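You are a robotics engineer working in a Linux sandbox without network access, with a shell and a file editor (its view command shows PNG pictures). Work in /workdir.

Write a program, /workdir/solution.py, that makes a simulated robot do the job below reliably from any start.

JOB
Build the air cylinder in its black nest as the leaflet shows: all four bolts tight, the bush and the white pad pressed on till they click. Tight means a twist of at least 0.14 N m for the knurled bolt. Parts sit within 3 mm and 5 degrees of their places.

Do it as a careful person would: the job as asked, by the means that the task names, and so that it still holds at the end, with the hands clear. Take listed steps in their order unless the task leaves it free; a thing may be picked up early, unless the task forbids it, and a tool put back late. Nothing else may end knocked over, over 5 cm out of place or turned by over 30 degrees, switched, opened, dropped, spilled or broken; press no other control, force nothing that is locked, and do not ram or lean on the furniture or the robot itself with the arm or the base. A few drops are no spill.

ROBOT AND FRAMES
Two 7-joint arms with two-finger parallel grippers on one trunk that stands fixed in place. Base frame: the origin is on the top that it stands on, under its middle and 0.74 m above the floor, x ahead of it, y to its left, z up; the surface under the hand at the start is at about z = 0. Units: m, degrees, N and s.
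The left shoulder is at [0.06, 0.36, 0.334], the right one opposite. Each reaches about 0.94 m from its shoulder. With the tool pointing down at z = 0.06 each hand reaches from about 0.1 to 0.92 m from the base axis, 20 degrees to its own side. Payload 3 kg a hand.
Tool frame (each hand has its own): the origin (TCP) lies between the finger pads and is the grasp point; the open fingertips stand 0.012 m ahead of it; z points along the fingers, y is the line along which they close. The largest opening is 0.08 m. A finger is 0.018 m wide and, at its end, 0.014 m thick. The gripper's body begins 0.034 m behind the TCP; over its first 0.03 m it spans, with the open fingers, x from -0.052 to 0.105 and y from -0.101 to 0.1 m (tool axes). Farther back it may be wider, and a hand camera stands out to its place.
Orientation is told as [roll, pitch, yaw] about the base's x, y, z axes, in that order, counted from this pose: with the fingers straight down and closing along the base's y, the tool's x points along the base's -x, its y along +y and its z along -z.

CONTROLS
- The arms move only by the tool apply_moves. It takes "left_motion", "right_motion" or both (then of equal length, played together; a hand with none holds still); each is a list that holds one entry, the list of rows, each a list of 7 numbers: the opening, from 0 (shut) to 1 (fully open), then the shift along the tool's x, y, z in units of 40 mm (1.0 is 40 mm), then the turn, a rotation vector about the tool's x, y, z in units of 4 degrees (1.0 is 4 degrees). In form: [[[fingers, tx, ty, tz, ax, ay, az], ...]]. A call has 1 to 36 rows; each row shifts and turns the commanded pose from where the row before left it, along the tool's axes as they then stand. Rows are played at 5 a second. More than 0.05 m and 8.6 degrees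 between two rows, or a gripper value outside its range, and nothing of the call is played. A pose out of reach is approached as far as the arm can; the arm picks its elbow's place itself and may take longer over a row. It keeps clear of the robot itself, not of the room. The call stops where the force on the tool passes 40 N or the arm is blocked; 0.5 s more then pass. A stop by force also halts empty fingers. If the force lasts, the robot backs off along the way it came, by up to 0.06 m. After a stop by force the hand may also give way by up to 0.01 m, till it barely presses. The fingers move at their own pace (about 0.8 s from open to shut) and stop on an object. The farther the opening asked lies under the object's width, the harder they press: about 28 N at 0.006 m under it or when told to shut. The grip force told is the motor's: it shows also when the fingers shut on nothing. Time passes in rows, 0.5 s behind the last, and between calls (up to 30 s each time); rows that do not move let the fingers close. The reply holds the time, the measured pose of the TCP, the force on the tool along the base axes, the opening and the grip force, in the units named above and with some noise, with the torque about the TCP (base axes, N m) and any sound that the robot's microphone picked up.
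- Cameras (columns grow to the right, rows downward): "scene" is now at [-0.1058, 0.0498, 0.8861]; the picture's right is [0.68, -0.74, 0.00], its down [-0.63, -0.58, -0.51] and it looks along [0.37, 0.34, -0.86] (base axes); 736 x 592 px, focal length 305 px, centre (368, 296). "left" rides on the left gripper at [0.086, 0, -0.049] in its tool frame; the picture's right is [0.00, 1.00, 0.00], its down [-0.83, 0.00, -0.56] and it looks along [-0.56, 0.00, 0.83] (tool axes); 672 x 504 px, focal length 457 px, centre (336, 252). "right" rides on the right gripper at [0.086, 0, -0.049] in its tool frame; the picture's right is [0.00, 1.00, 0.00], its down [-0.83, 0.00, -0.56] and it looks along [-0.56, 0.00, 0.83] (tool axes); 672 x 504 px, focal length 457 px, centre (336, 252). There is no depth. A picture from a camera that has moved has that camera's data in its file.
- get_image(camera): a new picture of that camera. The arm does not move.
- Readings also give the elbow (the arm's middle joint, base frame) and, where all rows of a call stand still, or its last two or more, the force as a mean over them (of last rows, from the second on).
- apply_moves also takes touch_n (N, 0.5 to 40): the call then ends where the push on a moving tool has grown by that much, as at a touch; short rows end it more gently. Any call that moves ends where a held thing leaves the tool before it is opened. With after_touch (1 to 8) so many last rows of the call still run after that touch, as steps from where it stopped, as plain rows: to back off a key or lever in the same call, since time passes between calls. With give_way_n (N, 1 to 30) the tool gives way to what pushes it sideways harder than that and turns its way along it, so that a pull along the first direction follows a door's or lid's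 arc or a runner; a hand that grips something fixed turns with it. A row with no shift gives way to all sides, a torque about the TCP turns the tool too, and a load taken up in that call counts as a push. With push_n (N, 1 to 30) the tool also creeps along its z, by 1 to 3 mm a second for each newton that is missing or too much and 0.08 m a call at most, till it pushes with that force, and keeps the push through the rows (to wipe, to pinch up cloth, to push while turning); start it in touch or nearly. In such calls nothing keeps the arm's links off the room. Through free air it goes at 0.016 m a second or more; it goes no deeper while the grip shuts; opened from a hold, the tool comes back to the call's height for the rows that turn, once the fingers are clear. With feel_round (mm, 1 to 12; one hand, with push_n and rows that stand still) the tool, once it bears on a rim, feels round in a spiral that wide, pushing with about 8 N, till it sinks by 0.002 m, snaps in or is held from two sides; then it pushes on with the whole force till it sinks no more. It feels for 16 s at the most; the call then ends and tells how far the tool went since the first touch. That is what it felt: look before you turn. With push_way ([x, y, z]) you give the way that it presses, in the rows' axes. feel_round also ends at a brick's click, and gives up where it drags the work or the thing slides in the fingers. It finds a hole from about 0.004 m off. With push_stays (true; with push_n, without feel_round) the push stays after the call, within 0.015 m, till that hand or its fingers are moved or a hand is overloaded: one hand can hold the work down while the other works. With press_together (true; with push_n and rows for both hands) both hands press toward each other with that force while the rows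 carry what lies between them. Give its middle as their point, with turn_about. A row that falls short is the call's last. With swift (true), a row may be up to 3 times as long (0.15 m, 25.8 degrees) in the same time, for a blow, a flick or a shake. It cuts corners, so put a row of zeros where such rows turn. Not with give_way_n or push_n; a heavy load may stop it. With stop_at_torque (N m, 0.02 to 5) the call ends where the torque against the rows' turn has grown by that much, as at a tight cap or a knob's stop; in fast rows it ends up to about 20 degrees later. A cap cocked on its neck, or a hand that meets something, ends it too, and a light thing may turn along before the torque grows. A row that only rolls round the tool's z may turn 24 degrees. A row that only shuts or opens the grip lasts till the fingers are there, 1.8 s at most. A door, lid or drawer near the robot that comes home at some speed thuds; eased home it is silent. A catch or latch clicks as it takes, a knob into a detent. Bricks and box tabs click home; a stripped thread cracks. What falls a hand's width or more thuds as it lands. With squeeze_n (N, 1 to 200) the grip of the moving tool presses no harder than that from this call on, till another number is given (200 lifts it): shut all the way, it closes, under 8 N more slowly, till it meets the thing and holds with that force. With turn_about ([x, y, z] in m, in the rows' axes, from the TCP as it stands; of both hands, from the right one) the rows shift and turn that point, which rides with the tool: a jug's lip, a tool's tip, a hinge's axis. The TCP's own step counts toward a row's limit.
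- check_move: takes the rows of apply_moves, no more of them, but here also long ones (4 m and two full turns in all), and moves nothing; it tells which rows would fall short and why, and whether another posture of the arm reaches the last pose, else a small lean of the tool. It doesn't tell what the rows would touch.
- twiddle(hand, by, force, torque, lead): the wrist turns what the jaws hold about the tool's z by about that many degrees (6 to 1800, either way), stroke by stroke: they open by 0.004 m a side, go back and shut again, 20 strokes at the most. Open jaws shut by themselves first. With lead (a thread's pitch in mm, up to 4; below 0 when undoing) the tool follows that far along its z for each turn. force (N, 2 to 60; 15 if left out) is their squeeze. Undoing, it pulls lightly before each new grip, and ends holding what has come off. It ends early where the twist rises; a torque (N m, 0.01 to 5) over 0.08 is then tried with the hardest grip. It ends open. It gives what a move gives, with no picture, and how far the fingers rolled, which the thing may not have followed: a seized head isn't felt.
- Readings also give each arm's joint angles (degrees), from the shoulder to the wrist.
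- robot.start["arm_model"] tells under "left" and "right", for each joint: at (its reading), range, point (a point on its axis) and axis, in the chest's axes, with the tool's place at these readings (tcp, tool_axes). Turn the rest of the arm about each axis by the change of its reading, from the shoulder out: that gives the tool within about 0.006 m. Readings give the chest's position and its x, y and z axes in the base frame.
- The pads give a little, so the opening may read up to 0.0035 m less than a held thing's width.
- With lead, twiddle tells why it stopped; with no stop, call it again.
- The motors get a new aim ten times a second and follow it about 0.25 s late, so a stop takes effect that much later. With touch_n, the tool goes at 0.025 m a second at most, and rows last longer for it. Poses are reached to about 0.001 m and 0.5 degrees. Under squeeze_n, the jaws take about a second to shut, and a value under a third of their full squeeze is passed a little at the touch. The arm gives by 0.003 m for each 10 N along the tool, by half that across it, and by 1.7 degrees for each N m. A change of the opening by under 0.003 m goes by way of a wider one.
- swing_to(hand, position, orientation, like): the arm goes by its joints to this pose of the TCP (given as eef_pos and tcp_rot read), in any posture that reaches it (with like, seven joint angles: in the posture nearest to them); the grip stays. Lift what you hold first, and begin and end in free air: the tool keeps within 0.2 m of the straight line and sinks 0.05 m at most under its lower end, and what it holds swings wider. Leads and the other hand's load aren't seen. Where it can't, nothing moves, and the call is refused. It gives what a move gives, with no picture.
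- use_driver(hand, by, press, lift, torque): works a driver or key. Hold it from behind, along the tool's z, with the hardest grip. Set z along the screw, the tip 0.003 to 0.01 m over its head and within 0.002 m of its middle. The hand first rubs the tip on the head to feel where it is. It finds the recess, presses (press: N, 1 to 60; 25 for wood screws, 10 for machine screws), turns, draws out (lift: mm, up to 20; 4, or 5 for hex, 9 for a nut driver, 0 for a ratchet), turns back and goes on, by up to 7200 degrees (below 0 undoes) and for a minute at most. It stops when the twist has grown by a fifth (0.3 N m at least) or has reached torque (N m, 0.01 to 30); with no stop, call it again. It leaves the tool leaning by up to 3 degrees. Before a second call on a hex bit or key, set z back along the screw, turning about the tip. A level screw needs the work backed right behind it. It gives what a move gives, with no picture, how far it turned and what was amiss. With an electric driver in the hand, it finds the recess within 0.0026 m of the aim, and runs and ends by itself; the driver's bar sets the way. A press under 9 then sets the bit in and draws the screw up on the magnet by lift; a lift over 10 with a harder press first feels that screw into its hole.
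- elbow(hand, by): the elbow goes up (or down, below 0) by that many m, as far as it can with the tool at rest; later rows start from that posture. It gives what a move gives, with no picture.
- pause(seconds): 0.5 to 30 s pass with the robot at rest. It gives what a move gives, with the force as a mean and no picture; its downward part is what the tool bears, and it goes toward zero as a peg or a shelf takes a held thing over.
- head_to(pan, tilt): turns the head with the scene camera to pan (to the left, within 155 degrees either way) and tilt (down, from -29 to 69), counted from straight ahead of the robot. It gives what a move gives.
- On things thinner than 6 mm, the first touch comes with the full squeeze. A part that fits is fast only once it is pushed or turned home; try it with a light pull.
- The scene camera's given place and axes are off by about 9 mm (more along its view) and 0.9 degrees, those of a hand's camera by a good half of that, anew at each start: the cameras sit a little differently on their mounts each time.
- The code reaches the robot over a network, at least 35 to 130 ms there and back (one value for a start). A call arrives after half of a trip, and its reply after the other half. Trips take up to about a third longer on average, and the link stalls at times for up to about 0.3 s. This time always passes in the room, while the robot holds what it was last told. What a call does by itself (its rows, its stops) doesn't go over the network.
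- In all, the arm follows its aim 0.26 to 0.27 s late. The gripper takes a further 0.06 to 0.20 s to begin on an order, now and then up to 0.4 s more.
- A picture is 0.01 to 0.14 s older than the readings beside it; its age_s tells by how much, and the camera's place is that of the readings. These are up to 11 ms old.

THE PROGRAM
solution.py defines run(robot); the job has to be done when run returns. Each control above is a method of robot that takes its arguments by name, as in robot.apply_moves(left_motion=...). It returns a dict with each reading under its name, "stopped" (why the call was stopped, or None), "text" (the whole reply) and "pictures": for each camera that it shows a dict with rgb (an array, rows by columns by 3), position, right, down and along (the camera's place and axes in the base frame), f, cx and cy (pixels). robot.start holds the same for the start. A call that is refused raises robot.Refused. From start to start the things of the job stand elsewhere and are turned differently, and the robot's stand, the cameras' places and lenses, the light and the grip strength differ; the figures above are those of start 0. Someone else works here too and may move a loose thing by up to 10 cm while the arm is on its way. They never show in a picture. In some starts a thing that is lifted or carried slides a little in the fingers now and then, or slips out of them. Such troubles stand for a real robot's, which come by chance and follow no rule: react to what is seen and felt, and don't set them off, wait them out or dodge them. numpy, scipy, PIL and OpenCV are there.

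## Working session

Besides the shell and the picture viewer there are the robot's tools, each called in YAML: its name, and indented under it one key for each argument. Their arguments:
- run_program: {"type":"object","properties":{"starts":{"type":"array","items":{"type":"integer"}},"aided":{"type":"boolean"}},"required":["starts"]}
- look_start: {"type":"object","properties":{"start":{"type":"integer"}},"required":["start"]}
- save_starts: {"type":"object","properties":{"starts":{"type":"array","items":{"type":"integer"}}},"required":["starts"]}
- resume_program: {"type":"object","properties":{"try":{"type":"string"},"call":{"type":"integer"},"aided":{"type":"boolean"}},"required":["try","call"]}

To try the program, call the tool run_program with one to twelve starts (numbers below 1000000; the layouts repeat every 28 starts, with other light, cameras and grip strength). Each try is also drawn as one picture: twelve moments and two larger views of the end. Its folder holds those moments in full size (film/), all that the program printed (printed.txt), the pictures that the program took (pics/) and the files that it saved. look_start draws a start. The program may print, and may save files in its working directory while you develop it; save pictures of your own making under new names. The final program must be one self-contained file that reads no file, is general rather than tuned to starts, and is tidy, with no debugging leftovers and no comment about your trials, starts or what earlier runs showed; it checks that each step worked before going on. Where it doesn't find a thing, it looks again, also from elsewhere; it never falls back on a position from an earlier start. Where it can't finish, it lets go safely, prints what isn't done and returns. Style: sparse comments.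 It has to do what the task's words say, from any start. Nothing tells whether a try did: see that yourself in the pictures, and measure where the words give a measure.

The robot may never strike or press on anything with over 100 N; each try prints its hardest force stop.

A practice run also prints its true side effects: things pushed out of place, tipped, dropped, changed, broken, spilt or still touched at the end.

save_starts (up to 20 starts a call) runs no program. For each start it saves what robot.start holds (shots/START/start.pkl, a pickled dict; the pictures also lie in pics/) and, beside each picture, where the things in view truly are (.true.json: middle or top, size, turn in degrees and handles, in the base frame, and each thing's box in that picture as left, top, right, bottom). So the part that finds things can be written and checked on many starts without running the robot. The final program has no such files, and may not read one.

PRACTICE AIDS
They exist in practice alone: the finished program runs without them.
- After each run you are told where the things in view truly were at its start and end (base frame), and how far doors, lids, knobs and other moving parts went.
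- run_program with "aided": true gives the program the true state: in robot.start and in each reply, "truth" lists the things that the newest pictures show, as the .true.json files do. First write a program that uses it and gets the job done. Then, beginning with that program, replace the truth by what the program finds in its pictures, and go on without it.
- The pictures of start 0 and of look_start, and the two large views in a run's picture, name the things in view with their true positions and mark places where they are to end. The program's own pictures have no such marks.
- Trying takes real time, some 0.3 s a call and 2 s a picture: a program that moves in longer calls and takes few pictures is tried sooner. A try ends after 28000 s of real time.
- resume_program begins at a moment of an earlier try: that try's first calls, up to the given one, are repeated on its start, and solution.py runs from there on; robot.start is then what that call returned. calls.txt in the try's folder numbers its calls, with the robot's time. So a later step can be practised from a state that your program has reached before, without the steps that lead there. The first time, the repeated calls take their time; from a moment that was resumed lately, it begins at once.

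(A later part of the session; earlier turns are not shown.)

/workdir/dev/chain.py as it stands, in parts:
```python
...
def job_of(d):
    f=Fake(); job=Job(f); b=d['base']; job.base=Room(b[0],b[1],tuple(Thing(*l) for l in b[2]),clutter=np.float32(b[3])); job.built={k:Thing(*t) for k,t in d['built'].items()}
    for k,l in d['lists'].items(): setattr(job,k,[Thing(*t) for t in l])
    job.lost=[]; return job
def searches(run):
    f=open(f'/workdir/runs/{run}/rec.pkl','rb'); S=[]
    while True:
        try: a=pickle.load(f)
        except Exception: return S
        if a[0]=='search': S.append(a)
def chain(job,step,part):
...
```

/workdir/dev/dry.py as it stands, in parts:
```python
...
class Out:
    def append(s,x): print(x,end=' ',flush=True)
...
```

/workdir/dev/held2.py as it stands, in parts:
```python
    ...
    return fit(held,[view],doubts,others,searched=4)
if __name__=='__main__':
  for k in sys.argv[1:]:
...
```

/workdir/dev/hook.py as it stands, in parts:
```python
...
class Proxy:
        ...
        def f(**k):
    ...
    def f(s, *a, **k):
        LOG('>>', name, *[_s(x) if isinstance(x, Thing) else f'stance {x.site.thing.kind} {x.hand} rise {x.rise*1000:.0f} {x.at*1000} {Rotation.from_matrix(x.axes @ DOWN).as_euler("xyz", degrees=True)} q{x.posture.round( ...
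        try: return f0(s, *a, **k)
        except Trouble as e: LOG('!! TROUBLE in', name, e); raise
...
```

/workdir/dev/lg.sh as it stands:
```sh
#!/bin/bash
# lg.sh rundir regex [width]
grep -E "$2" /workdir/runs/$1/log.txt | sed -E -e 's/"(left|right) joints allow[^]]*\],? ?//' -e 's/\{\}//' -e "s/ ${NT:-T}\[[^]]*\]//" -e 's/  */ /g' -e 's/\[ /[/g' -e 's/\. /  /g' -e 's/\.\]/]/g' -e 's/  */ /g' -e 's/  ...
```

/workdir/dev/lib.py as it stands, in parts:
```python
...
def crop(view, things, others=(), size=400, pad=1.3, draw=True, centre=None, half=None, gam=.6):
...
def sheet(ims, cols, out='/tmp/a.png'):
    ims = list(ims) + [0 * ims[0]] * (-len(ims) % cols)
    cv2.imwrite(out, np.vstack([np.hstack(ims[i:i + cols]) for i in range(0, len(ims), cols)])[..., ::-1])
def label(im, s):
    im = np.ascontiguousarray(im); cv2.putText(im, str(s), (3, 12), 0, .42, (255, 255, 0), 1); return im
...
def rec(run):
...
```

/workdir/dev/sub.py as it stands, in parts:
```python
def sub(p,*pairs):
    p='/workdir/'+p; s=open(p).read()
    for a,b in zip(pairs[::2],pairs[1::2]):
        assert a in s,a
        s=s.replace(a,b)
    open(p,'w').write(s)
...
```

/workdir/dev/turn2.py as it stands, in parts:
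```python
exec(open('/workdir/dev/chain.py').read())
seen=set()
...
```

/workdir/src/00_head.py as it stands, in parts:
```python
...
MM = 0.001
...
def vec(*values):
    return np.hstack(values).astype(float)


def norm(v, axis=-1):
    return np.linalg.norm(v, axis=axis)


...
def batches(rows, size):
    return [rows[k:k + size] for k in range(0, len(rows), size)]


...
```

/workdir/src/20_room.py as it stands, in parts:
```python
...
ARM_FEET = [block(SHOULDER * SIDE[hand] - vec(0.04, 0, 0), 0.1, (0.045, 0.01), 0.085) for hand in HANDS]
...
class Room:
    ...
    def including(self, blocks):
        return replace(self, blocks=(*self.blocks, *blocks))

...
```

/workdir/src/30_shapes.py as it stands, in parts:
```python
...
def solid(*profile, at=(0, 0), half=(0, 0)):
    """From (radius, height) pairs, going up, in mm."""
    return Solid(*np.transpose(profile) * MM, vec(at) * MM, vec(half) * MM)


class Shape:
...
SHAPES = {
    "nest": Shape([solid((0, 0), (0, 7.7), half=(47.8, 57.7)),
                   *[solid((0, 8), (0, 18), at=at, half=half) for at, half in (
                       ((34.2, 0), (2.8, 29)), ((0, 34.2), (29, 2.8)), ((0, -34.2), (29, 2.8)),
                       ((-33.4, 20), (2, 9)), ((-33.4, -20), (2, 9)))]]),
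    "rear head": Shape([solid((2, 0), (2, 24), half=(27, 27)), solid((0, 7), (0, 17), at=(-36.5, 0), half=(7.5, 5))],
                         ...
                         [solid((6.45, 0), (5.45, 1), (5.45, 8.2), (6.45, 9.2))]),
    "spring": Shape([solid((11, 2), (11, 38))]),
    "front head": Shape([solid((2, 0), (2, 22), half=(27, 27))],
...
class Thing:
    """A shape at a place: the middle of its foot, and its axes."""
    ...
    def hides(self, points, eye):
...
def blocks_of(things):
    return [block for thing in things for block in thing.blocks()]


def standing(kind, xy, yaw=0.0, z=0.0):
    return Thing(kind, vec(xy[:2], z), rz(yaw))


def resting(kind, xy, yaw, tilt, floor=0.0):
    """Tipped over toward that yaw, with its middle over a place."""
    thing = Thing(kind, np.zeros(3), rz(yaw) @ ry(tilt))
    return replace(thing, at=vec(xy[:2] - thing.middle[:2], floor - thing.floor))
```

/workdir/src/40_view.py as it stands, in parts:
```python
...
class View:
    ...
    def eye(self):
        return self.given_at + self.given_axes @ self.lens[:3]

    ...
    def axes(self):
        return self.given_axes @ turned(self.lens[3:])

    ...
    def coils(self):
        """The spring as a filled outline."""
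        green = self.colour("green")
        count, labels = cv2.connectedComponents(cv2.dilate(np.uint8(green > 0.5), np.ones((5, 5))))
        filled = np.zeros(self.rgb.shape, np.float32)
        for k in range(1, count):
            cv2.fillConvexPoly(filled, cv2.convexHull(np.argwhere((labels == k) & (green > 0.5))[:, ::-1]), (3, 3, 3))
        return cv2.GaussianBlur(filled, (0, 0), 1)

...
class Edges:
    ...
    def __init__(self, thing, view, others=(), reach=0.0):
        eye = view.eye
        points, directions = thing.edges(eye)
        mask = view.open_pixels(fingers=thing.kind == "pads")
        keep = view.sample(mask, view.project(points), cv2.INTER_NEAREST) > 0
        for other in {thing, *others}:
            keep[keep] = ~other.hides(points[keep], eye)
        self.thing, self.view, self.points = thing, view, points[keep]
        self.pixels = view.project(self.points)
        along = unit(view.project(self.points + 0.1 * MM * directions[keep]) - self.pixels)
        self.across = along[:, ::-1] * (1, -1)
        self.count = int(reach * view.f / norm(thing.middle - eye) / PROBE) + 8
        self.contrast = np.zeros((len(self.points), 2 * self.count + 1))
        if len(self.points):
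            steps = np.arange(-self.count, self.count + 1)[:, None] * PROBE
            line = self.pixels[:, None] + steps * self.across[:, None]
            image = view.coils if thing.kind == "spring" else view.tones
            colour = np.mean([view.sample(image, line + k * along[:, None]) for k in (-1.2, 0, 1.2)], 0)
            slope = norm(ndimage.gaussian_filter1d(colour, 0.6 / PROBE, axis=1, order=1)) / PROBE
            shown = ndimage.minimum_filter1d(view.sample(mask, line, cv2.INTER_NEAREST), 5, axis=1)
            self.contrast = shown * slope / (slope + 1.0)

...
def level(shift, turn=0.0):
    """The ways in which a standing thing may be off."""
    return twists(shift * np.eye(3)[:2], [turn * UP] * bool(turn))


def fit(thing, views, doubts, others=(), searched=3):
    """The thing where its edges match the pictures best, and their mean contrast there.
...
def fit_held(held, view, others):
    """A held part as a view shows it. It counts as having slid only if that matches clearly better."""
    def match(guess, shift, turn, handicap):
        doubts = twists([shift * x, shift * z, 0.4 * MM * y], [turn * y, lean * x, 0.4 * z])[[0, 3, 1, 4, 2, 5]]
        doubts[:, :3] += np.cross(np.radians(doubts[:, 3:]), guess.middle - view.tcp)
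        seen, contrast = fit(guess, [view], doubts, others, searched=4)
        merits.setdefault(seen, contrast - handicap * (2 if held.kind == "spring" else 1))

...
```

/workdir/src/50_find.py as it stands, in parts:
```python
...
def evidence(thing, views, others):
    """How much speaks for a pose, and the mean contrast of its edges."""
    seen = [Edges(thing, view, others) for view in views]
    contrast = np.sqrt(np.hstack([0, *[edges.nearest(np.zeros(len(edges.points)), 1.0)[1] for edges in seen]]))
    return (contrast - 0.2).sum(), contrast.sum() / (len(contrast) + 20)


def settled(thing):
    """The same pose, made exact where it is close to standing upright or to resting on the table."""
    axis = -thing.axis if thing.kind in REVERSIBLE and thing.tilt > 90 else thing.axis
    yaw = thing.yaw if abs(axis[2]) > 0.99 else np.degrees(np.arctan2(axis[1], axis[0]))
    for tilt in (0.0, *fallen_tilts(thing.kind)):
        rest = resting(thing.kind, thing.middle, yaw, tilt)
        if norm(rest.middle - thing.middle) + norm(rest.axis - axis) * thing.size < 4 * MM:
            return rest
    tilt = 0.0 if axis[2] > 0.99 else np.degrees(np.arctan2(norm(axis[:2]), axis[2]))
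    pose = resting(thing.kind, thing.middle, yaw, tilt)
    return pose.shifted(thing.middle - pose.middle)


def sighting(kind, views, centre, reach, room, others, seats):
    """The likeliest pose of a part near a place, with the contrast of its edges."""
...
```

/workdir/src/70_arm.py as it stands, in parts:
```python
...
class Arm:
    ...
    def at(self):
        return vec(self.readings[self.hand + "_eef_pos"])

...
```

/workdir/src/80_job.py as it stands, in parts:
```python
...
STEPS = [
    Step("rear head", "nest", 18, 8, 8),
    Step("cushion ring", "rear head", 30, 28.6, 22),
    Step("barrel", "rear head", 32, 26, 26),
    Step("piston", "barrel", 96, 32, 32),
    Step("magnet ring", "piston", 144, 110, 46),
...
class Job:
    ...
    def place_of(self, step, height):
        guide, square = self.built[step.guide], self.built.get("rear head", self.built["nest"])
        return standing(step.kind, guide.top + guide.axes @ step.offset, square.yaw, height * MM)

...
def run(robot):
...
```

```bash
cd /workdir && cat dev/lib.py dev/srch2.py dev/e11.py dev/modes.py dev/sub.py; for r in 224 228 242; do echo == $r; dev/lg.sh 029_start$r 'SEARCHED|TROUBLE' 260 | tail -14; done
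```

```text
import glob, pickle, time, sys
for _f in sorted(glob.glob('/workdir/src/*.py')): exec(compile(open(_f).read(), _f, 'exec'))
np.set_printoptions(suppress=True, precision=2, linewidth=170)
NAMES = {'cylinder barrel': 'barrel', 'return spring': 'spring', 'guide bush': 'bush', 'knurled bolt': 'bolt', 'clamp pad': 'pad'}
def rot_of(r, h): return Rotation.from_euler('xyz', r[h + '_tcp_rot'], degrees=True).as_matrix() @ DOWN
_a = np.radians(34.09)
MOUNT0 = np.array([[0, 1, 0], [-np.cos(_a), 0, -np.sin(_a)], [-np.sin(_a), 0, np.cos(_a)]]).T
def truth_things(tl):
    out = []
    for t in tl:
        k = NAMES.get(t['name'], t['name'])
        if k not in SHAPES: continue
        c = np.array(t['centre']); yaw = t['yaw']
        if k == 'rear head': yaw = yaw + 90; c = c + rz(yaw) @ vec(.0075, 0, 0)
        th = standing(k, c, yaw, t['foot_top_z'][0])
        if not any(o.kind == k and norm(o.at - th.at) < .01 for o in out): out.append(th)
    return out
def load(n):
    st, S = pickle.load(open(f'/workdir/data/s{n}.pkl', 'rb'))
    lenses = {h: np.zeros(6) for h in HANDS}; views = []; tl = list(st['truth'])
    for h, p, t, r in S:
        o = HANDS[h == 'left']
        balls = np.vstack([MAST, np.c_[arm_balls(h, np.array(r[h + '_joint angles'])), ARM_R][:len(BALL_R)], np.c_[arm_balls(o, PARKED), ARM_R]])
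        v = View(p, lenses[h], r[h + '_width'], balls); v.hand = h; views.append(v); tl += t
    for h in HANDS:
        b = np.mean([v.tcp - r[h + '_eef_pos'] for v, (g, p, t, r) in zip(views, S) if g == h], 0)
        for v in views:
            if v.hand == h: v.tcp -= b; v.given_at -= b
    return st, views, lenses, truth_things(tl), tl
def crop(view, things, others=(), size=400, pad=1.3, draw=True, centre=None, half=None, gam=.6):
    c = view.project(things[0].middle if centre is None else centre); h = (half or things[0].size * pad) * view.f / ((things[0].middle - view.eye) @ view.axes[:, 2])
    g = np.linspace(-h, h, size); uv = np.stack(np.meshgrid(c[0] - g, c[1] - g), -1)
    im = view.sample(view.rgb, uv, cv2.INTER_CUBIC); im = np.uint8(255 * (im / 255) ** gam)
    if draw:
        for t in things:
            for p in (c + h - Edges(t, view, [o for o in [*others, *things] if o is not t], 0).pixels) / (2 * h) * (size - 1):
                cv2.circle(im, tuple(np.int32(p * 16)), 12, (255, 0, 255), -1, cv2.LINE_AA, 4)
    return im
def sheet(ims, cols, out='/tmp/a.png'):
    ims = list(ims) + [0 * ims[0]] * (-len(ims) % cols)
    cv2.imwrite(out, np.vstack([np.hstack(ims[i:i + cols]) for i in range(0, len(ims), cols)])[..., ::-1])
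def label(im, s):
    im = np.ascontiguousarray(im); cv2.putText(im, str(s), (3, 12), 0, .42, (255, 255, 0), 1); return im
def loadc(n):
    st, views, lenses, things, tl = load(n)
    for h, l in pickle.load(open(f'/workdir/data/cal{n}.pkl', 'rb')).items(): lenses[h][:] = l
    return st, views, lenses, things, tl
def scene(n):
    o = pickle.load(open(f'/workdir/data/det{n}.pkl', 'rb')); T = [standing(k, at, yaw, at[2]) for k, at, yaw in o['known']]
    nest = [t for t in T if t.kind == 'nest'][0]; leaf = min([t for t in T if t.kind == 'leaflet'], key=lambda t: abs(t.at[1] - nest.at[1]))
    T = [t for t in T if t.kind != 'leaflet']; B = np.array([t.at for t in T if t.kind == 'bolt']); d = np.linalg.svd(B - B.mean(0))[2][0]
    T.append(standing('bolt block', B.mean(0), np.degrees(np.arctan2(d[1], d[0]))))
    return Room(o['w'] - .003, leaf.at[0] + LEAFLET_DEPTH, (leaf,)), T
assert np.allclose(MOUNT0, CAMERA_AXES)
def rec(run):
    V, F, L = {}, [], None
    f = open(f'/workdir/runs/{run}/rec.pkl', 'rb')
    while True:
        try: a = pickle.load(f)
        except Exception: break
        if a[0] == 'view': V[a[1]] = a
        elif a[0] == 'fit': F.append(dict(thing=Thing(*a[1]), ids=a[2], doubts=a[3], others=[Thing(*o) for o in a[4]], res=Thing(*a[5]), c=a[6], caller=a[7]))
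        elif a[0] == 'lens': L = a[1]
    class Lazy(dict):
        def __missing__(s, i):
            a = V[i]; v = View(dict(a[2], rgb=cv2.imdecode(a[2]['rgb'], 1)), a[3], a[4], a[5]); v.id = i; v.truth = a[6]; s[i] = v; return v
    Z = Lazy(); Z.ids = list(V); Z.raw = V
    return Z, F, L
def topmap(base, T, title='', balls=None, S=800, y1=None):
    y1 = y1 or base.left_wall + .04
    P = grid((-.08, .6), (y1 - .78, y1), 1 / S)[::-1, ::-1]; im = np.full(P.shape, 235, np.uint8)
    im[P[..., 1] > base.left_wall] = (60, 110, 60)
    im[replace(base, left_wall=9, clutter=None, blocks=(), balls=()).gap(P[..., None, :], 0) < 0] = (200, 200, 255)
    if base.clutter is not None: im[Room(9, 9, clutter=base.clutter, balls=()).gap(P[..., None, :], 0) < 0] = (255, 200, 200)
    im[block_gaps(ARM_FEET, P).min(-1) < 0] = 170
    px = lambda p: (int((y1 - p[1]) * S), int((.6 - p[0]) * S))
    for t in sorted(T, key=lambda t: t.top[2]):
        im[block_gaps(t.blocks(), P).min(-1) < 0] = (int(min(255, t.top[2] * 2000)), 60, 160)
    for t in T:
        if 'bolt' not in t.kind: cv2.putText(im, t.kind[:4], (px(t.at)[0] - 12, px(t.at)[1] - int(t.shape.radius * S * .8) - 3), 0, .4, (0, 0, 0), 1)
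    for b in balls if balls is not None else (): cv2.circle(im, px(b), int(b[3] * S), (0, 150, 0), 1)
    cv2.putText(im, str(title), (40, 20), 0, .6, (0, 0, 0), 2); return im
def scenec(n):
    base, T = scene(n); base.clutter = clutter_field(pickle.load(open(f'/workdir/data/H{n}.pkl', 'rb'))); return base, T
def survey_views(run):
    V,F,L=rec(run); n=pickle.load(open(f'/workdir/runs/{run}/state0.pkl','rb'))['calls']
    lens={'l':np.zeros(6),'r':np.zeros(6)}; vs=[]
    for i in V.ids:
        if i<=n: V[i].hand='l' if V[i].balls[-len(BALL_R),1]>0 else 'r'; V[i].lens=lens[V[i].hand]; vs.append(V[i])
    return vs,lens,L
# last search of a killed run
exec(open('/workdir/dev/lib.py').read())
import re, tracemalloc, resource
ims=[]
for run in sys.argv[1:]:
    V,F,L=rec(run); log=open(f'/workdir/runs/{run}/log.txt').read()
    k=int(re.findall(r'==== step (\d+)',log)[-1]); d=pickle.load(open(f'/workdir/runs/{run}/state{k}.pkl','rb')); b=d['base']
    n=int(re.search(r'\n  (\d+) ',log[log.rindex('>> search'):]).group(1)); views=[V[i] for i in V.ids if i>=n][:3]; others=[t for t in F[-1]['others']]
    c=np.mean([v.eye+v.axes[:,2]*(-v.eye[2]/v.axes[2,2]) for v in views],0)
    room=Room(b[0],b[1],tuple(Thing(*l) for l in b[2]),blocks=[x for o in others for x in o.blocks()]+ARM_FEET,clutter=np.float32(b[3]))
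    tr={tuple(t['centre']):t for v in views for t in v.truth or [] if t['name'].endswith('bolt') and not any(o.kind=='bolt' and norm(o.middle-t['centre'])<.012 for o in others)}
    for p in leaning_bolts(views,*(c[:2,None]+(-.23,.23)),room): print('   ',p.middle*1000,round(p.tilt),end='')
    tracemalloc.start(); t0=time.time(); f,con=sighting('bolt',views,c,.23,room,others,[]); 
    print(run,c*1000,f and (f.middle*1000,f.tilt,f.yaw),round(con,2),[(vec(t['centre'])*1000,t['tilt'],t['yaw']) for t in tr.values()],'peak MB',tracemalloc.get_traced_memory()[1]>>20,'rss',resource.getrusage(0).ru_maxrss>>10,round(time.time()-t0),flush=True); tracemalloc.stop()
    if f: ims+=[label(crop(v,[f],others,330,1.4),f'{run[9:]} {v.id}') for v in views]
sheet(ims,3)
def _layout(job):
    P = {t.kind: t.at[:2] for t in job.others()}
    def d(n):
        K = pickle.load(open(f'/workdir/data/det{n}.pkl', 'rb'))['known']
        return sum(norm(at[:2] - P[k]) for k, at, yaw in K if k in ('piston', 'barrel', 'nest', 'spring'))
    return min(range(28), key=d)
exec(open('/workdir/dev/modes.py').read())
_survey1, _take1, _fasten1 = Job.survey, Job.take, Job.fasten
def _survey2(s):
    _survey1(s); _last['layout'] = n = _layout(s); _last['mode'] = MODES.get(n, {}); _last['dropped'] = set(); LOG('MODE', n, _last['mode'])
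_rng = np.random.default_rng(SEED)
def _take2(s, stance):
    _take1(s, stance); arm = s.arms[stance.hand]; kind = arm.held.kind
    step = next(x for x in STEPS if x.name not in s.built); mode = _last['mode'].get(step.name)
    if not mode or step.kind != kind or step.name in _last['dropped']: return
    _last['dropped'].add(step.name); grip = Grip(arm.held, FULL_OPENING - .012); ways = s.planner(); best = None
    spots = [p for p in s.spots(standing('piston' if kind == 'bolt' else kind, (0, 0))) if p.yaw == 0]; g = s.goal(step); hi = g.thing.at[2] + g.rises[0]
    if mode == 'level': sites = [Site(standing(kind, p.at, y, _rng.uniform(.08, .16)), (.01,), s.work()) for p in spots[:4] for y in (0, 45)]
    if mode == 'tilted': sites = [Site(resting(kind, p.at, y, 75 if kind != 'front head' else 100, .04), (.01,), s.work()) for p in spots[:4] for y in range(0, 360, 30)] + [Site(resting(kind, p.at, y, 60, .05), (.01,), s.work()) for p in spots[:4] for y in range(0, 360, 30)]
    if mode == 'work': sites = [Site(standing(kind, g.thing.at + rz(_rng.uniform(0, 360))[0] * _rng.uniform(.012, .045), g.thing.yaw + 20, hi), (.01,), s.work()) for _ in range(3)]
    if mode == 'mid': sites = [Site(standing(kind, (g.thing.at + s.taken.at) / 2, y, (hi + .07) / 2 + z), (.01,), s.work()) for y in (0, 45) for z in (0.02, .08)]
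    for site in sites: best = ways.stance(arm.hand, grip, site, best.cost - .3 if best else 30) or best
    if not best: LOG('NO DROP STANCE'); return
    s.swing(arm.hand, best.posture); LOG('TEST DROP', mode, _s(arm.load)); s.lost.append(arm.load); arm.held = None; arm.grip(FULL_OPENING); arm.call('pause', seconds=2)
    raise Trouble('test drop ' + step.name)
_do1 = Job.do
def _do2(s, step):
    try: _do1(s, step)
    except Trouble as e:
        LOG('STEP FAILED', step.name, e); print('STEP FAILED', step.name, e)
        for a in s.arms.values(): a.held = None; a.grip(FULL_OPENING)
        s.lost.clear(); s.built[step.name] = s.place_of(step, step.seat)
        if step.kind in ('rear head', 'barrel', 'piston', 'front head'): raise
ATTEMPTS = 6
Job.survey, Job.take, Job.do = _survey2, _take2, _do2
Job.fasten = lambda s, b: _fasten1(s, b) if _last['layout'] in FASTEN else None
SEED = 3
FASTEN = ()
POP = {2: 'bolts', 0: 'bolts', 4: 'bolts', 1: 'pad', 6: 'pad', 22: 'pad'}
MODES = {2: {'barrel': 'mid', 'wiper ring': 'mid'}, 0: {'piston': 'mid', 'bolt 2': 'mid'}, 4: {'spring': 'mid', 'front head': 'work'},
 1: {'rear head': 'mid', 'bush': 'mid'}, 6: {'cushion ring': 'mid', 'bolt 3': 'work'}, 22: {'magnet ring': 'mid', 'pad': 'mid'},
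 15: {'barrel': 'work', 'bolt 1': 'mid'}, 17: {'piston': 'work', 'pad': 'work'}, 18: {'spring': 'work', 'wiper ring': 'work'},
 20: {'front head': 'mid', 'bolt 4': 'work'}, 21: {'bush': 'work', 'cushion ring': 'work'}, 25: {'magnet ring': 'work', 'rear head': 'work'}}
def sub(p,*pairs):
    p='/workdir/'+p; s=open(p).read()
    for a,b in zip(pairs[::2],pairs[1::2]):
        assert a in s,a
        s=s.replace(a,b)
    open(p,'w').write(s)
def cut(p,a,b,new):
    p='/workdir/'+p; s=open(p).read(); i=s.index(a); j=s.index(b,i) if b else len(s)
    open(p,'w').write(s[:i]+new+s[j:])
== 224
>> SEARCHED piston [333.6 548.1 16.8] yaw 84.4 lean [5.5 56.7] tilt 96 middle [339.1 603.5 11] from [343.8 540.8 186.1] TRUE [339 603 11] z[-0.014, 0.036] yaw 15.0 tilt 96 [228, 231, 236]
>> SEARCHED spring [455.1 687.1 11] yaw 75.0 lean [14.9 55.3] tilt 90 middle [460 705.4 11] from [358.3 563.4 19] TRUE [460 706 10] z[-0.003, 0.024] yaw -15.0 tilt 90 [240, 243, 247, 254, 260, 264]
>> SEARCHED piston [153.3 644.9 0] yaw -0.0 tilt 0 middle [153.3 644.9 56] from [160 645.1 56] TRUE [153 645 56] z[0.0, 0.112] yaw 31.0 tilt 0 [303, 306, 315]
!! TROUBLE in search the spring is nowhere to be seen
>> SEARCHED None None from [410.2 619.1 11] TRUE [421 625 10] z[-0.003, 0.024] yaw -59.0 tilt 90 [449, 454, 458, 464, 469, 473, 477, 482, 486, 491, 496, 500, 504, 507, 516, 526, 530, 534, 537, 540, 544, 551, 556, 560, 565, 570, 573, 576, 580, 584, 588, 592, 60
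!! TROUBLE in recover the spring is nowhere to be seen
>> SEARCHED bolt [341.2 364.4 2.9] yaw -156.5 lean [-52.4 -22.9] tilt 87 middle [285.3 340.1 6.3] from [338.4 364 216] TRUE [285 340 6] z[-0.009, 0.021] yaw 113.0 tilt 87 [840, 844, 848]
!! TROUBLE in put the bolt has slid in the fingers
!! TROUBLE in find_hole the bolt does not find its hole
!! TROUBLE in put the bolt does not find its hole
!! TROUBLE in put the bolt has slid in the fingers
!! TROUBLE in confirm the bolt 4 is not seen in its place
!! TROUBLE in put the bolt 4 is not seen in its place
>> SEARCHED bolt [309.1 486.9 24] yaw 0.1 tilt 0 middle [309.1 486.9 85] from [308.8 486.9 85] TRUE [309 487 85] z[0.024, 0.146] yaw 99.0 tilt 0 [1088, 1094, 1098]
== 228
!! TROUBLE in take the spring is no longer where it was
>> SEARCHED spring [138.2 254 0] yaw -0.0 tilt 0 middle [138.2 254 19] from [204.3 219.5 19] TRUE [138 254 20] z[0.0, 0.04] yaw -45.0 tilt 0 [327, 331, 337]
!! TROUBLE in search the spring is nowhere to be seen
>> SEARCHED None None from [233.4 309.1 173.3] TRUE [232 335 10] z[0.0, 0.021] yaw 11.0 tilt 90 [364, 368, 372, 377, 381, 387, 393, 396, 401, 408, 412, 417, 431, 435, 440, 446, 451, 455, 460, 464, 468, 473, 478, 483, 487, 492, 498, 503, 507, 512, 515, 519]
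!! TROUBLE in recover the spring is nowhere to be seen
!! TROUBLE in search the front head is nowhere to be seen
>> SEARCHED None None from [346.6 355.1 199.6] TRUE [491 317 30] z[0.0, 0.06] yaw 35.0 tilt 53 [555, 560, 564, 567, 571, 575, 578, 582, 586, 590, 593, 598, 611, 616, 620, 624, 628, 632, 635, 639, 645, 649, 653, 659, 663, 668]
!! TROUBLE in recover the front head is nowhere to be seen
== 242
>> SEARCHED spring [473.6 228.9 11] yaw 94.4 lean [-4.4 57.1] tilt 90 middle [472.2 247.8 11] from [347.7 305.6 208.5] TRUE [472 249 10] z[-0.003, 0.024] yaw 5.0 tilt 90 [365, 369, 374, 378, 382, 386]
!! TROUBLE in draw the spring is no longer where it was
>> SEARCHED spring [470.3 270 11] yaw -86.1 lean [3.9 -57.2] tilt 90 middle [471.6 251.1 11] from [472.2 247.8 11] TRUE [472 249 10] z[-0.003, 0.024] yaw 5.0 tilt 90 [408, 412, 416, 420, 424, 428]
>> SEARCHED spring [473.1 229.7 11] yaw 94.1 lean [-4.1 57.1] tilt 90 middle [471.8 248.6 11] from [471.9 251.8 11] TRUE [472 249 10] z[-0.003, 0.024] yaw 5.0 tilt 90 [472, 477, 481, 485, 489, 493]
!! TROUBLE in search the spring is nowhere to be seen
>> SEARCHED None None from [471.8 249.1 11] TRUE [472 249 10] z[-0.003, 0.024] yaw 5.0 tilt 90 [544, 549, 554, 557, 561, 565, 568, 572, 576, 580, 584, 588, 594, 599, 613, 619, 623, 627, 633, 638, 642, 646, 650, 655, 660, 664]
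!! TROUBLE in recover the spring is nowhere to be seen
!! TROUBLE in search the wiper ring is nowhere to be seen
>> SEARCHED None None from [313.9 313.4 194.6] TRUE [57 366 10] z[-0.003, 0.023] yaw 176.0 tilt 90 [929, 934, 938, 941, 944, 948, 952, 956, 962, 968, 973, 986, 989, 993, 997, 1001, 1005, 1012, 1026, 1030, 1033, 1038, 1046]
!! TROUBLE in recover the wiper ring is nowhere to be seen
```

```bash
cd /workdir && cat > dev/sr.py <<'E'
# sr.py run k [groups]: replays the k-th search's sightings
exec(open('/workdir/dev/chain.py').read())
def replay(run,k,groups=2,ims=None,V=None,size=330):
    V=V or rec(run)[0]; a=searches(run)[k]; job=job_of(a[7]); part=Thing(*a[1]); others=[Thing(*o) for o in a[3]]
    room=job.base.including(ARM_FEET+blocks_of(others)); step=next(s for s in STEPS if s.name==a[6]); seat=job.place_of(step,step.seat); tr=a[5]
    out=[]
    for g in batches(a[2],3)[:groups]:
        views=[V[i] for i in g]
        A=sum(np.eye(3)-np.outer(v.axes[:,2],v.axes[:,2]) for v in views); c=np.linalg.solve(A+1e-9*np.eye(3),sum((np.eye(3)-np.outer(v.axes[:,2],v.axes[:,2]))@v.eye for v in views))
        far=norm(views[0].eye-c)>.295
        t0=time.time(); f,con=sighting(part.kind,views,c,.23 if far else .03+part.size,room,others,[seat]*(part.kind==step.kind))
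        print(run,k,part.kind,g,'far' if far else 'near',(c*1000).round(),f and ((f.middle*1000).round(),round(f.tilt),round(f.yaw)),round(con,2),tr and (vec(tr['centre'])*1000,tr['tilt'],tr['yaw']),round(time.time()-t0),flush=True)
        out.append((views,f,con,others,room))
        if ims is not None:
            for v in views: ims.append(label(crop(v,[f or standing(part.kind,tr['centre'])],others,size,2.,centre=vec(tr['centre']) if tr else None),f'{run[9:]} {v.id} {con:.2f}'))
    return out
if __name__=='__main__' and len(sys.argv)>1:
    ims=[]
    for s in sys.argv[1:]:
        r,k,g=s.split(':'); replay(r,int(k),int(g),ims,size=260)
    sheet(ims,6)
E
OMP_NUM_THREADS=1 python dev/sr.py 029_start224:3:2 029_start228:1:2 029_start242:3:2 029_start242:0:2
```

```text
029_start224 3 spring [449, 454, 458] far [413. 616.   1.] (array([423., 626.,  11.]), 90, -149) 0.31 (array([421., 625.,  10.]), 90, -59.0) 3
029_start224 3 spring [464, 469, 473] near [425. 624.  12.] (array([422., 626.,  12.]), 78, -147) 0.29 (array([421., 625.,  10.]), 90, -59.0) 2
029_start228 1 spring [364, 368, 372] far [230. 313. -17.] (array([232., 335.,  11.]), 90, 99) 0.25 (array([232., 335.,  10.]), 90, 11.0) 2
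029_start228 1 spring [377, 381, 387] near [227. 332.  27.] (array([232., 336.,  12.]), 77, -79) 0.28 (array([232., 335.,  10.]), 90, 11.0) 3
029_start242 3 spring [544, 549, 554] far [477. 243.   7.] (array([472., 250.,  12.]), 75, -81) 0.3 (array([472., 249.,  10.]), 90, 5.0) 6
029_start242 3 spring [557, 561, 565] near [468. 244.  16.] (array([472., 251.,  11.]), 90, -85) 0.28 (array([472., 249.,  10.]), 90, 5.0) 3
029_start242 0 spring [365, 369, 374] far [353. 309. -13.] (array([472., 249.,  11.]), 90, -85) 0.24 (array([472., 249.,  10.]), 90, 5.0) 3
029_start242 0 spring [378, 382, 386] near [478. 249.  11.] (array([472., 248.,  11.]), 90, 94) 0.31 (array([472., 249.,  10.]), 90, 5.0) 3
```

View /tmp/a.png

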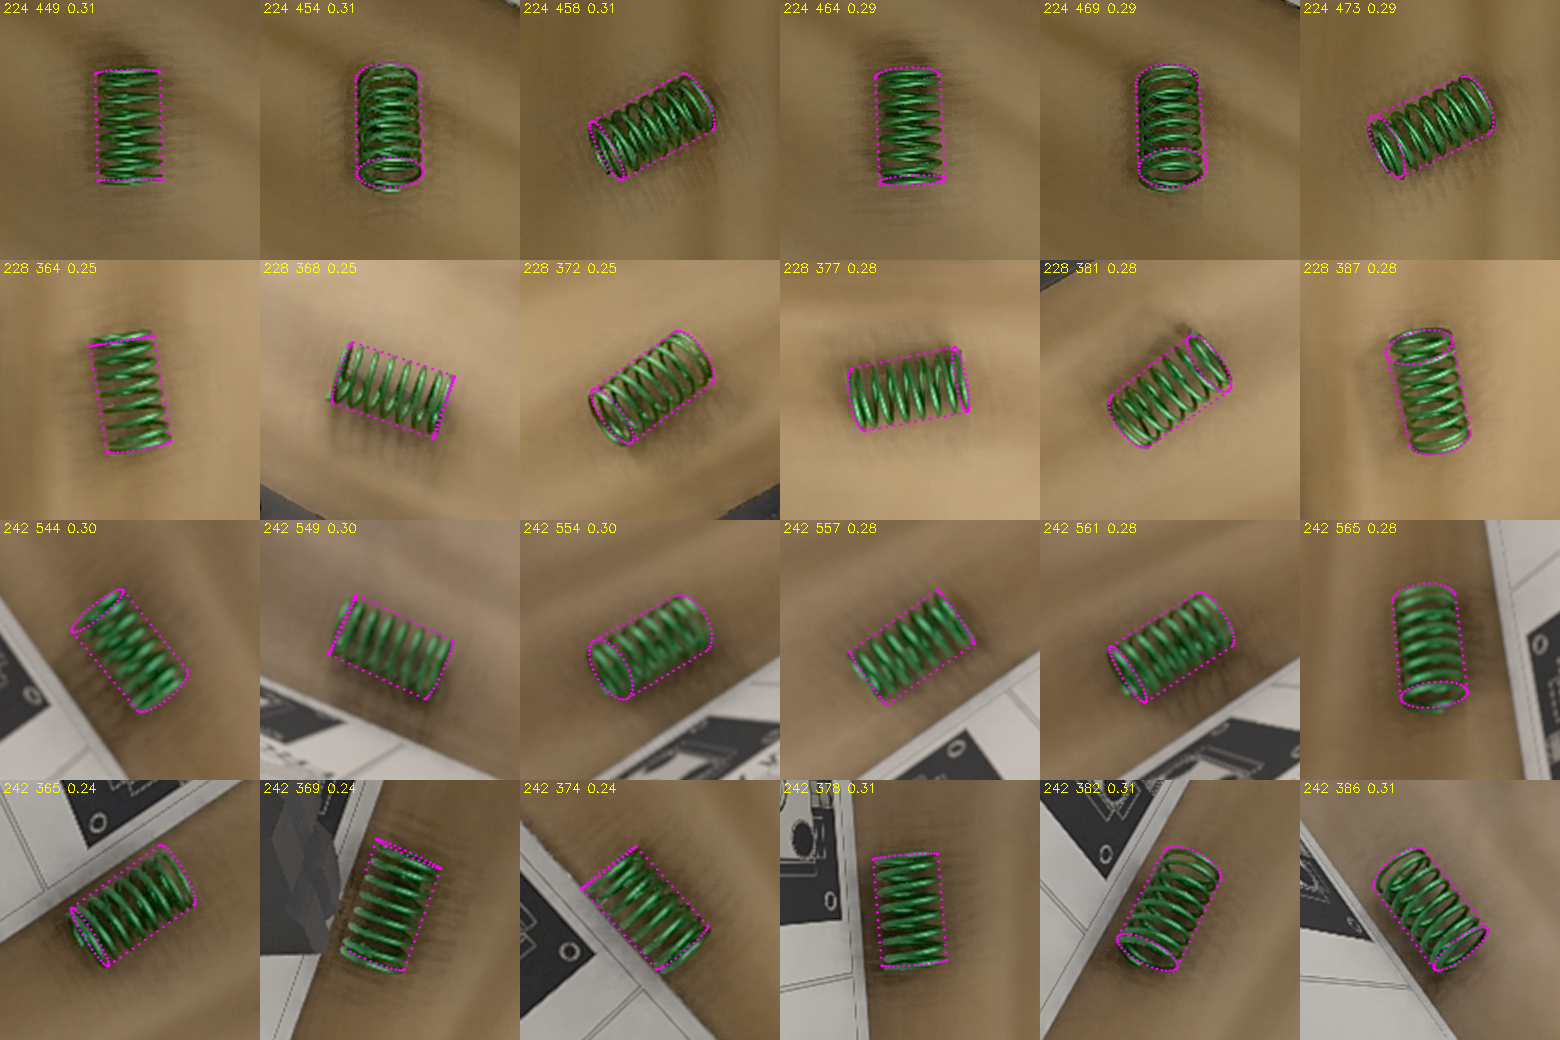

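```bash
cd /workdir && cat > /tmp/t1.py <<'E'
import sys; sys.argv=['x']
exec(open('/workdir/dev/sr.py').read())
cases=[]
for r,k in (('029_start224',3),('029_start228',1),('029_start242',3),('029_start242',0),('029_start224',1),('029_start228',0)):
    V=rec(r)[0]; a=searches(r)[k]; tr=a[5]
    th=resting('spring',vec(tr['centre']),tr['yaw']+90,tr['tilt']) if tr['tilt'] else standing('spring',tr['centre'])
    for g in batches(a[2],3)[:2]: cases.append((r,tr,[V[i] for i in g],[Thing(*o) for o in a[3]]))
for R,lo,hi in ((11,2,38),(10.5,2,38),(10.5,1,39),(10.5,0,40),(10.2,1,39),(10,1,39),(10.7,1,39)):
    SHAPES['spring']=Shape([solid((R,lo),(R,hi))]); out=[]
    for r,tr,views,others in cases:
        th=resting('spring',vec(tr['centre']),tr['yaw']+90,tr['tilt']) if tr['tilt'] else standing('spring',tr['centre'])
        if tr['tilt']: th.at[2]=.0103
        f,c=fit(th,views,level(3*MM,5*bool(tr['tilt'])),others); out.append(evidence(f,views,others)[1])
    print(R,lo,hi,np.array(out),np.mean(out).round(3))
E
OMP_NUM_THREADS=1 python /tmp/t1.py; grep -h "fit .* spring" runs/028_*/log.txt | sed -E 's/fit (\w+).* c ([0-9.]+).*/\1 \2/' | sort | awk '{a[$1]=a[$1]" "$2} END {for (k in a) print k, a[k]}' | cut -c1-600
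```

```text
11 2 38 [0.28 0.28 0.25 0.24 0.28 0.29 0.24 0.31 0.27 0.33 0.42] 0.291
10.5 2 38 [0.31 0.31 0.32 0.32 0.31 0.32 0.28 0.29 0.3  0.3  0.28] 0.304
10.5 1 39 [0.35 0.35 0.36 0.37 0.35 0.35 0.31 0.32 0.35 0.33 0.31] 0.341
10.5 0 40 [0.33 0.31 0.35 0.32 0.33 0.33 0.31 0.27 0.31 0.3  0.29] 0.314
10.2 1 39 [0.33 0.32 0.36 0.35 0.34 0.32 0.32 0.28 0.31 0.28 0.27] 0.316
10 1 39 [0.32 0.29 0.35 0.32 0.31 0.29 0.32 0.26 0.28 0.26 0.26] 0.296
10.7 1 39 [0.34 0.34 0.33 0.36 0.35 0.35 0.3  0.33 0.36 0.35 0.35] 0.342
locate  0.29 0.30 0.33 0.34 0.35 0.35 0.35 0.36 0.36 0.37 0.37 0.37 0.39 0.39 0.41 0.42 0.42 0.43 0.43 0.44 0.44 0.44 0.44 0.46 0.46 0.46 0.47 0.47 0.47 0.49 0.53 0.55 0.56
match  0.25 0.26 0.26 0.27 0.28 0.28 0.28 0.29 0.29 0.30 0.30 0.31 0.32 0.32 0.33 0.34 0.35 0.35 0.35 0.36 0.36 0.36 0.36 0.36 0.36 0.36 0.37 0.37 0.37 0.37 0.37 0.37 0.37 0.37 0.37 0.37 0.37 0.37 0.38 0.38 0.38 0.38 0.38 0.38 0.38 0.38 0.38 0.38 0.38 0.38 0.38 0.39 0.39 0.39 0.39 0.39 0.39 0.39 0.39 0.40 0.40 0.40 0.40 0.40 0.41 0.41 0.41 0.41 0.41 0.41 0.42 0.42 0.42 0.42 0.42 0.43 0.43 0.43 0.43 0.43 0.43 0.43 0.43 0.44 0.45 0.47 0.48 0.49 0.50 0.51 0.53 0.53 0.53 0.56 0.56 0.57 0.57 0.59 0.61
```

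```bash
cd /workdir && cat > /tmp/ed.py <<'E'
exec(open('/workdir/dev/sub.py').read())
sub('src/30_shapes.py','Shape([solid((11, 2), (11, 38))])','Shape([solid((10.8, 1), (10.8, 38.5))])')
sub('src/40_view.py','''            keep[keep] = ~other.hides(points[keep], eye)
''','''            keep[keep] = ~other.hides(points[keep], eye)
        if thing.kind == "spring":
            keep &= ~thing.hides(points, 2 * points - eye)
''','handicap * (2 if held.kind','handicap * (2.5 if held.kind')
E
python /tmp/ed.py; sed -i 's/^for R,lo,hi in .*/for R,lo,hi in ((11,2,38),(10.8,1,38.5),(10.7,1,39)):/' /tmp/t1.py; OMP_NUM_THREADS=1 python /tmp/t1.py
cat > /tmp/t2.py <<'E'
exec(open('/workdir/dev/lib.py').read())
import os
for run in sorted(glob.glob('/workdir/runs/02[89]_*')):
    V,F,L=rec(os.path.basename(run)); o=[]; seen=set()
    for f in F:
        if f['thing'].kind=='spring' and f['ids'][0] not in seen:
            seen.add(f['ids'][0]); v=V[f['ids'][0]]
            if f['caller']=='locate': r,c=fit(f['thing'],[v],f['doubts'],f['others']); o.append(f"L{f['c']:.2f}>{c:.2f} d{norm(r.at-f['res'].at)*1000:.1f}")
            else: r=fit_held(f['thing'],v,f['others']); o.append(f"H{norm(r.at-f['thing'].at)*1000:.1f}")
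    print(run[-3:],*o,flush=True)
E
OMP_NUM_THREADS=1 python /tmp/t2.py
```

```text
11 2 38 [0.31 0.3  0.27 0.26 0.32 0.32 0.26 0.34 0.31 0.36 0.49] 0.323
10.8 1 38.5 [0.37 0.36 0.33 0.37 0.37 0.38 0.31 0.37 0.38 0.39 0.44] 0.37
10.7 1 39 [0.39 0.38 0.36 0.41 0.39 0.4  0.33 0.37 0.4  0.4  0.42] 0.386
198 L0.44>0.45 d0.2 L0.39>0.39 d0.4 H0.1 H0.1 H0.1 L0.37>0.32 d0.4
201 L0.44>0.46 d0.1 L0.41>0.44 d0.1 H0.3 H0.2 H0.0 L0.37>0.32 d0.3
204 L0.43>0.44 d0.1 L0.36>0.40 d0.2 H0.1 H0.5 H0.5 L0.35>0.32 d0.2
206 L0.43>0.42 d0.1 L0.42>0.39 d0.2 H0.4 H0.1 H0.0 L0.34>0.29 d0.2
207 L0.42>0.43 d0.2 L0.44>0.40 d0.4 H0.2 H0.4 H0.3 L0.35>0.32 d0.3
208 L0.36>0.39 d0.2 L0.29>0.35 d0.9 H0.1 H0.2 H1.5 L0.56>0.42 d0.0
209 L0.53>0.38 d0.2 L0.55>0.41 d0.2 H0.2 H0.1 H0.2 L0.37>0.33 d0.4
210 L0.47>0.54 d0.1 L0.46>0.54 d0.2 H0.3 H0.2 H0.3 L0.30>0.28 d2.4
212
215 L0.47>0.48 d0.2 L0.46>0.44 d0.1 H0.5 H0.3 H0.2 L0.35>0.30 d0.2
219 L0.49>0.49 d0.1 L0.47>0.50 d0.2 H0.3 H0.3 H0.2 L0.33>0.29 d0.2
222 L0.46>0.45 d0.2 L0.39>0.39 d0.0 H0.1 H0.3 H0.3 L0.44>0.37 d0.5Traceback (most recent call last):
  File "/tmp/t2.py", line 6, in <module>
    if f['thing'].kind=='spring' and f['ids'][0] not in seen:
                                     ~~~~~~~~^^^
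IndexError: list index out of range
```

```bash
cd /workdir && cat > /tmp/ed.py <<'E'
exec(open('/workdir/dev/sub.py').read())
sub('src/40_view.py','''        if thing.kind == "spring":
            keep &= ~thing.hides(points, 2 * points - eye)
''','','(3, 3, 3))','(9, 9, 9))')
sub('src/50_find.py','''        if norm(rest.middle - thing.middle) + norm(rest.axis - axis) * thing.size < 4 * MM:
''','''        rise, lean = norm(rest.middle - thing.middle), norm(rest.axis - axis) * thing.size
        if rise + lean * (0.4 if thing.floor < -MM else 1) < 4 * MM:
''')
E
python /tmp/ed.py; sed -i "s/if f\['thing'\].kind=='spring' and/if f['ids'] and f['thing'].kind=='spring' and/" /tmp/t2.py; OMP_NUM_THREADS=1 python /tmp/t2.py | cut -c1-250 & OMP_NUM_THREADS=1 python dev/sr.py 029_start224:3:2 029_start228:1:2 029_start242:3:2 029_start242:0:2 029_start224:1:2; wait
```

```text
029_start224 3 spring [449, 454, 458] far [413. 616.   1.] (array([422., 626.,  11.]), 90, -148) 0.45 (array([421., 625.,  10.]), 90, -59.0) 3
029_start224 3 spring [464, 469, 473] near [425. 624.  12.] (array([421., 625.,  11.]), 90, 32) 0.44 (array([421., 625.,  10.]), 90, -59.0) 3
029_start228 1 spring [364, 368, 372] far [230. 313. -17.] (array([232., 335.,  11.]), 90, 100) 0.41 (array([232., 335.,  10.]), 90, 11.0) 2
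029_start228 1 spring [377, 381, 387] near [227. 332.  27.] (array([232., 336.,  11.]), 90, -79) 0.44 (array([232., 335.,  10.]), 90, 11.0) 2
198 L0.44>0.49 d0.2 L0.39>0.43 d0.4 H0.1 H0.2 H0.2 L0.37>0.42 d0.4
201 L0.44>0.52 d0.1 L0.41>0.49 d0.1 H0.3 H0.2 H0.1 L0.37>0.43 d0.3
204 L0.43>0.49 d0.2 L0.36>0.43 d0.2 H0.2 H0.7 H0.6 L0.35>0.42 d0.2
206 L0.43>0.46 d0.1 L0.42>0.44 d0.2 H0.5 H0.2 H0.1 L0.34>0.39 d0.2
207 L0.42>0.47 d0.2 L0.44>0.44 d0.4 H0.2 H0.4 H0.3 L0.35>0.43 d1.3
208 L0.36>0.40 d0.3 L0.29>0.39 d0.9 H0.4 H0.6 H1.6 L0.56>0.57 d0.0
209 L0.53>0.50 d0.2 L0.55>0.55 d0.2 H0.2 H0.1 H0.3 L0.37>0.43 d0.5
210 L0.47>0.59 d0.1 L0.46>0.59 d0.2 H0.5 H0.3 H0.3 L0.30>0.37 d0.2
212
215 L0.47>0.54 d0.2 L0.46>0.49 d0.1 H0.5 H0.3 H0.2 L0.35>0.40 d0.2
219 L0.49>0.57 d0.1 L0.47>0.56 d0.2 H0.3 H0.3 H0.3 L0.33>0.40 d0.6
222 L0.46>0.50 d0.2 L0.39>0.44 d0.1 H0.1 H2.3 H2.2 L0.44>0.48 d0.5
224 H0.0 L0.30>0.51 d0.8 L0.26>0.49 d0.7
225 L0.36>0.46 d0.5 L0.30>0.45 d0.9 H1.1 H6.6 H6.8 L0.34>0.43 d0.2
226 L0.45>0.51 d0.1 L0.40>0.43 d0.4 H0.3 H0.1 H0.2 L0.36>0.39 d0.4
228 L0.41>0.44 d0.2 H0.0 L0.33>0.45 d0.3 L0.32>0.51 d1.0 H0.0
230 L0.47>0.53 d0.2 L0.46>0.50 d0.2 H0.3 H0.2 H0.2 L0.39>0.46 d0.2
239 L0.56>0.55 d0.0 L0.58>0.63 d0.1 H3.5 H0.1 H0.2 H0.2 L0.31>0.42 d0.3
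241 L0.54>0.60 d0.1 L0.51>0.60 d0.1 H1.3 H0.2 H1.5 L0.27>0.35 d0.2
242 L0.47>0.54 d0.0 L0.46>0.51 d0.1 H0.3 L0.23>0.34 d2.2 L0.37>0.51 d1.0 L0.24>0.39 d0.1
244 L0.42>0.47 d0.1 L0.40>0.43 d0.1 H0.3 H0.1 H0.1 L0.28>0.35 d0.2
245 L0.42>0.46 d0.0 L0.41>0.41 d0.1 H0.1 H0.2 H0.1 L0.35>0.41 d0.2
246 L0.43>0.48 d0.2 H0.0 L0.41>0.45 d0.1 L0.39>0.39 d0.1 H0.4 H0.5 H0.2 L0.32>0.39 d0.2
249 L0.46>0.54 d0.4 L0.47>0.49 d0.0 H4.6 H0.3 H0.2 L0.53>0.74 d0.1
029_start242 3 spring [544, 549, 554] far [477. 243.   7.] (array([472., 250.,  11.]), 90, -85) 0.46 (array([472., 249.,  10.]), 90, 5.0) 6
029_start242 3 spring [557, 561, 565] near [468. 244.  16.] (array([472., 250.,  11.]), 90, -85) 0.45 (array([472., 249.,  10.]), 90, 5.0) 3
029_start242 0 spring [365, 369, 374] far [353. 309. -13.] (array([472., 249.,  11.]), 90, -85) 0.39 (array([472., 249.,  10.]), 90, 5.0) 3
029_start242 0 spring [378, 382, 386] near [478. 249.  11.] (array([472., 250.,  11.]), 90, -85) 0.45 (array([472., 249.,  10.]), 90, 5.0) 3
029_start224 1 spring [240, 243, 247] far [354. 562.  -4.] (array([460., 705.,  11.]), 90, 75) 0.46 (array([460., 706.,  10.]), 90, -15.0) 2
029_start224 1 spring [254, 260, 264] near [461. 706.   7.] (array([460., 705.,  11.]), 90, 75) 0.48 (array([460., 706.,  10.]), 90, -15.0) 2
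```

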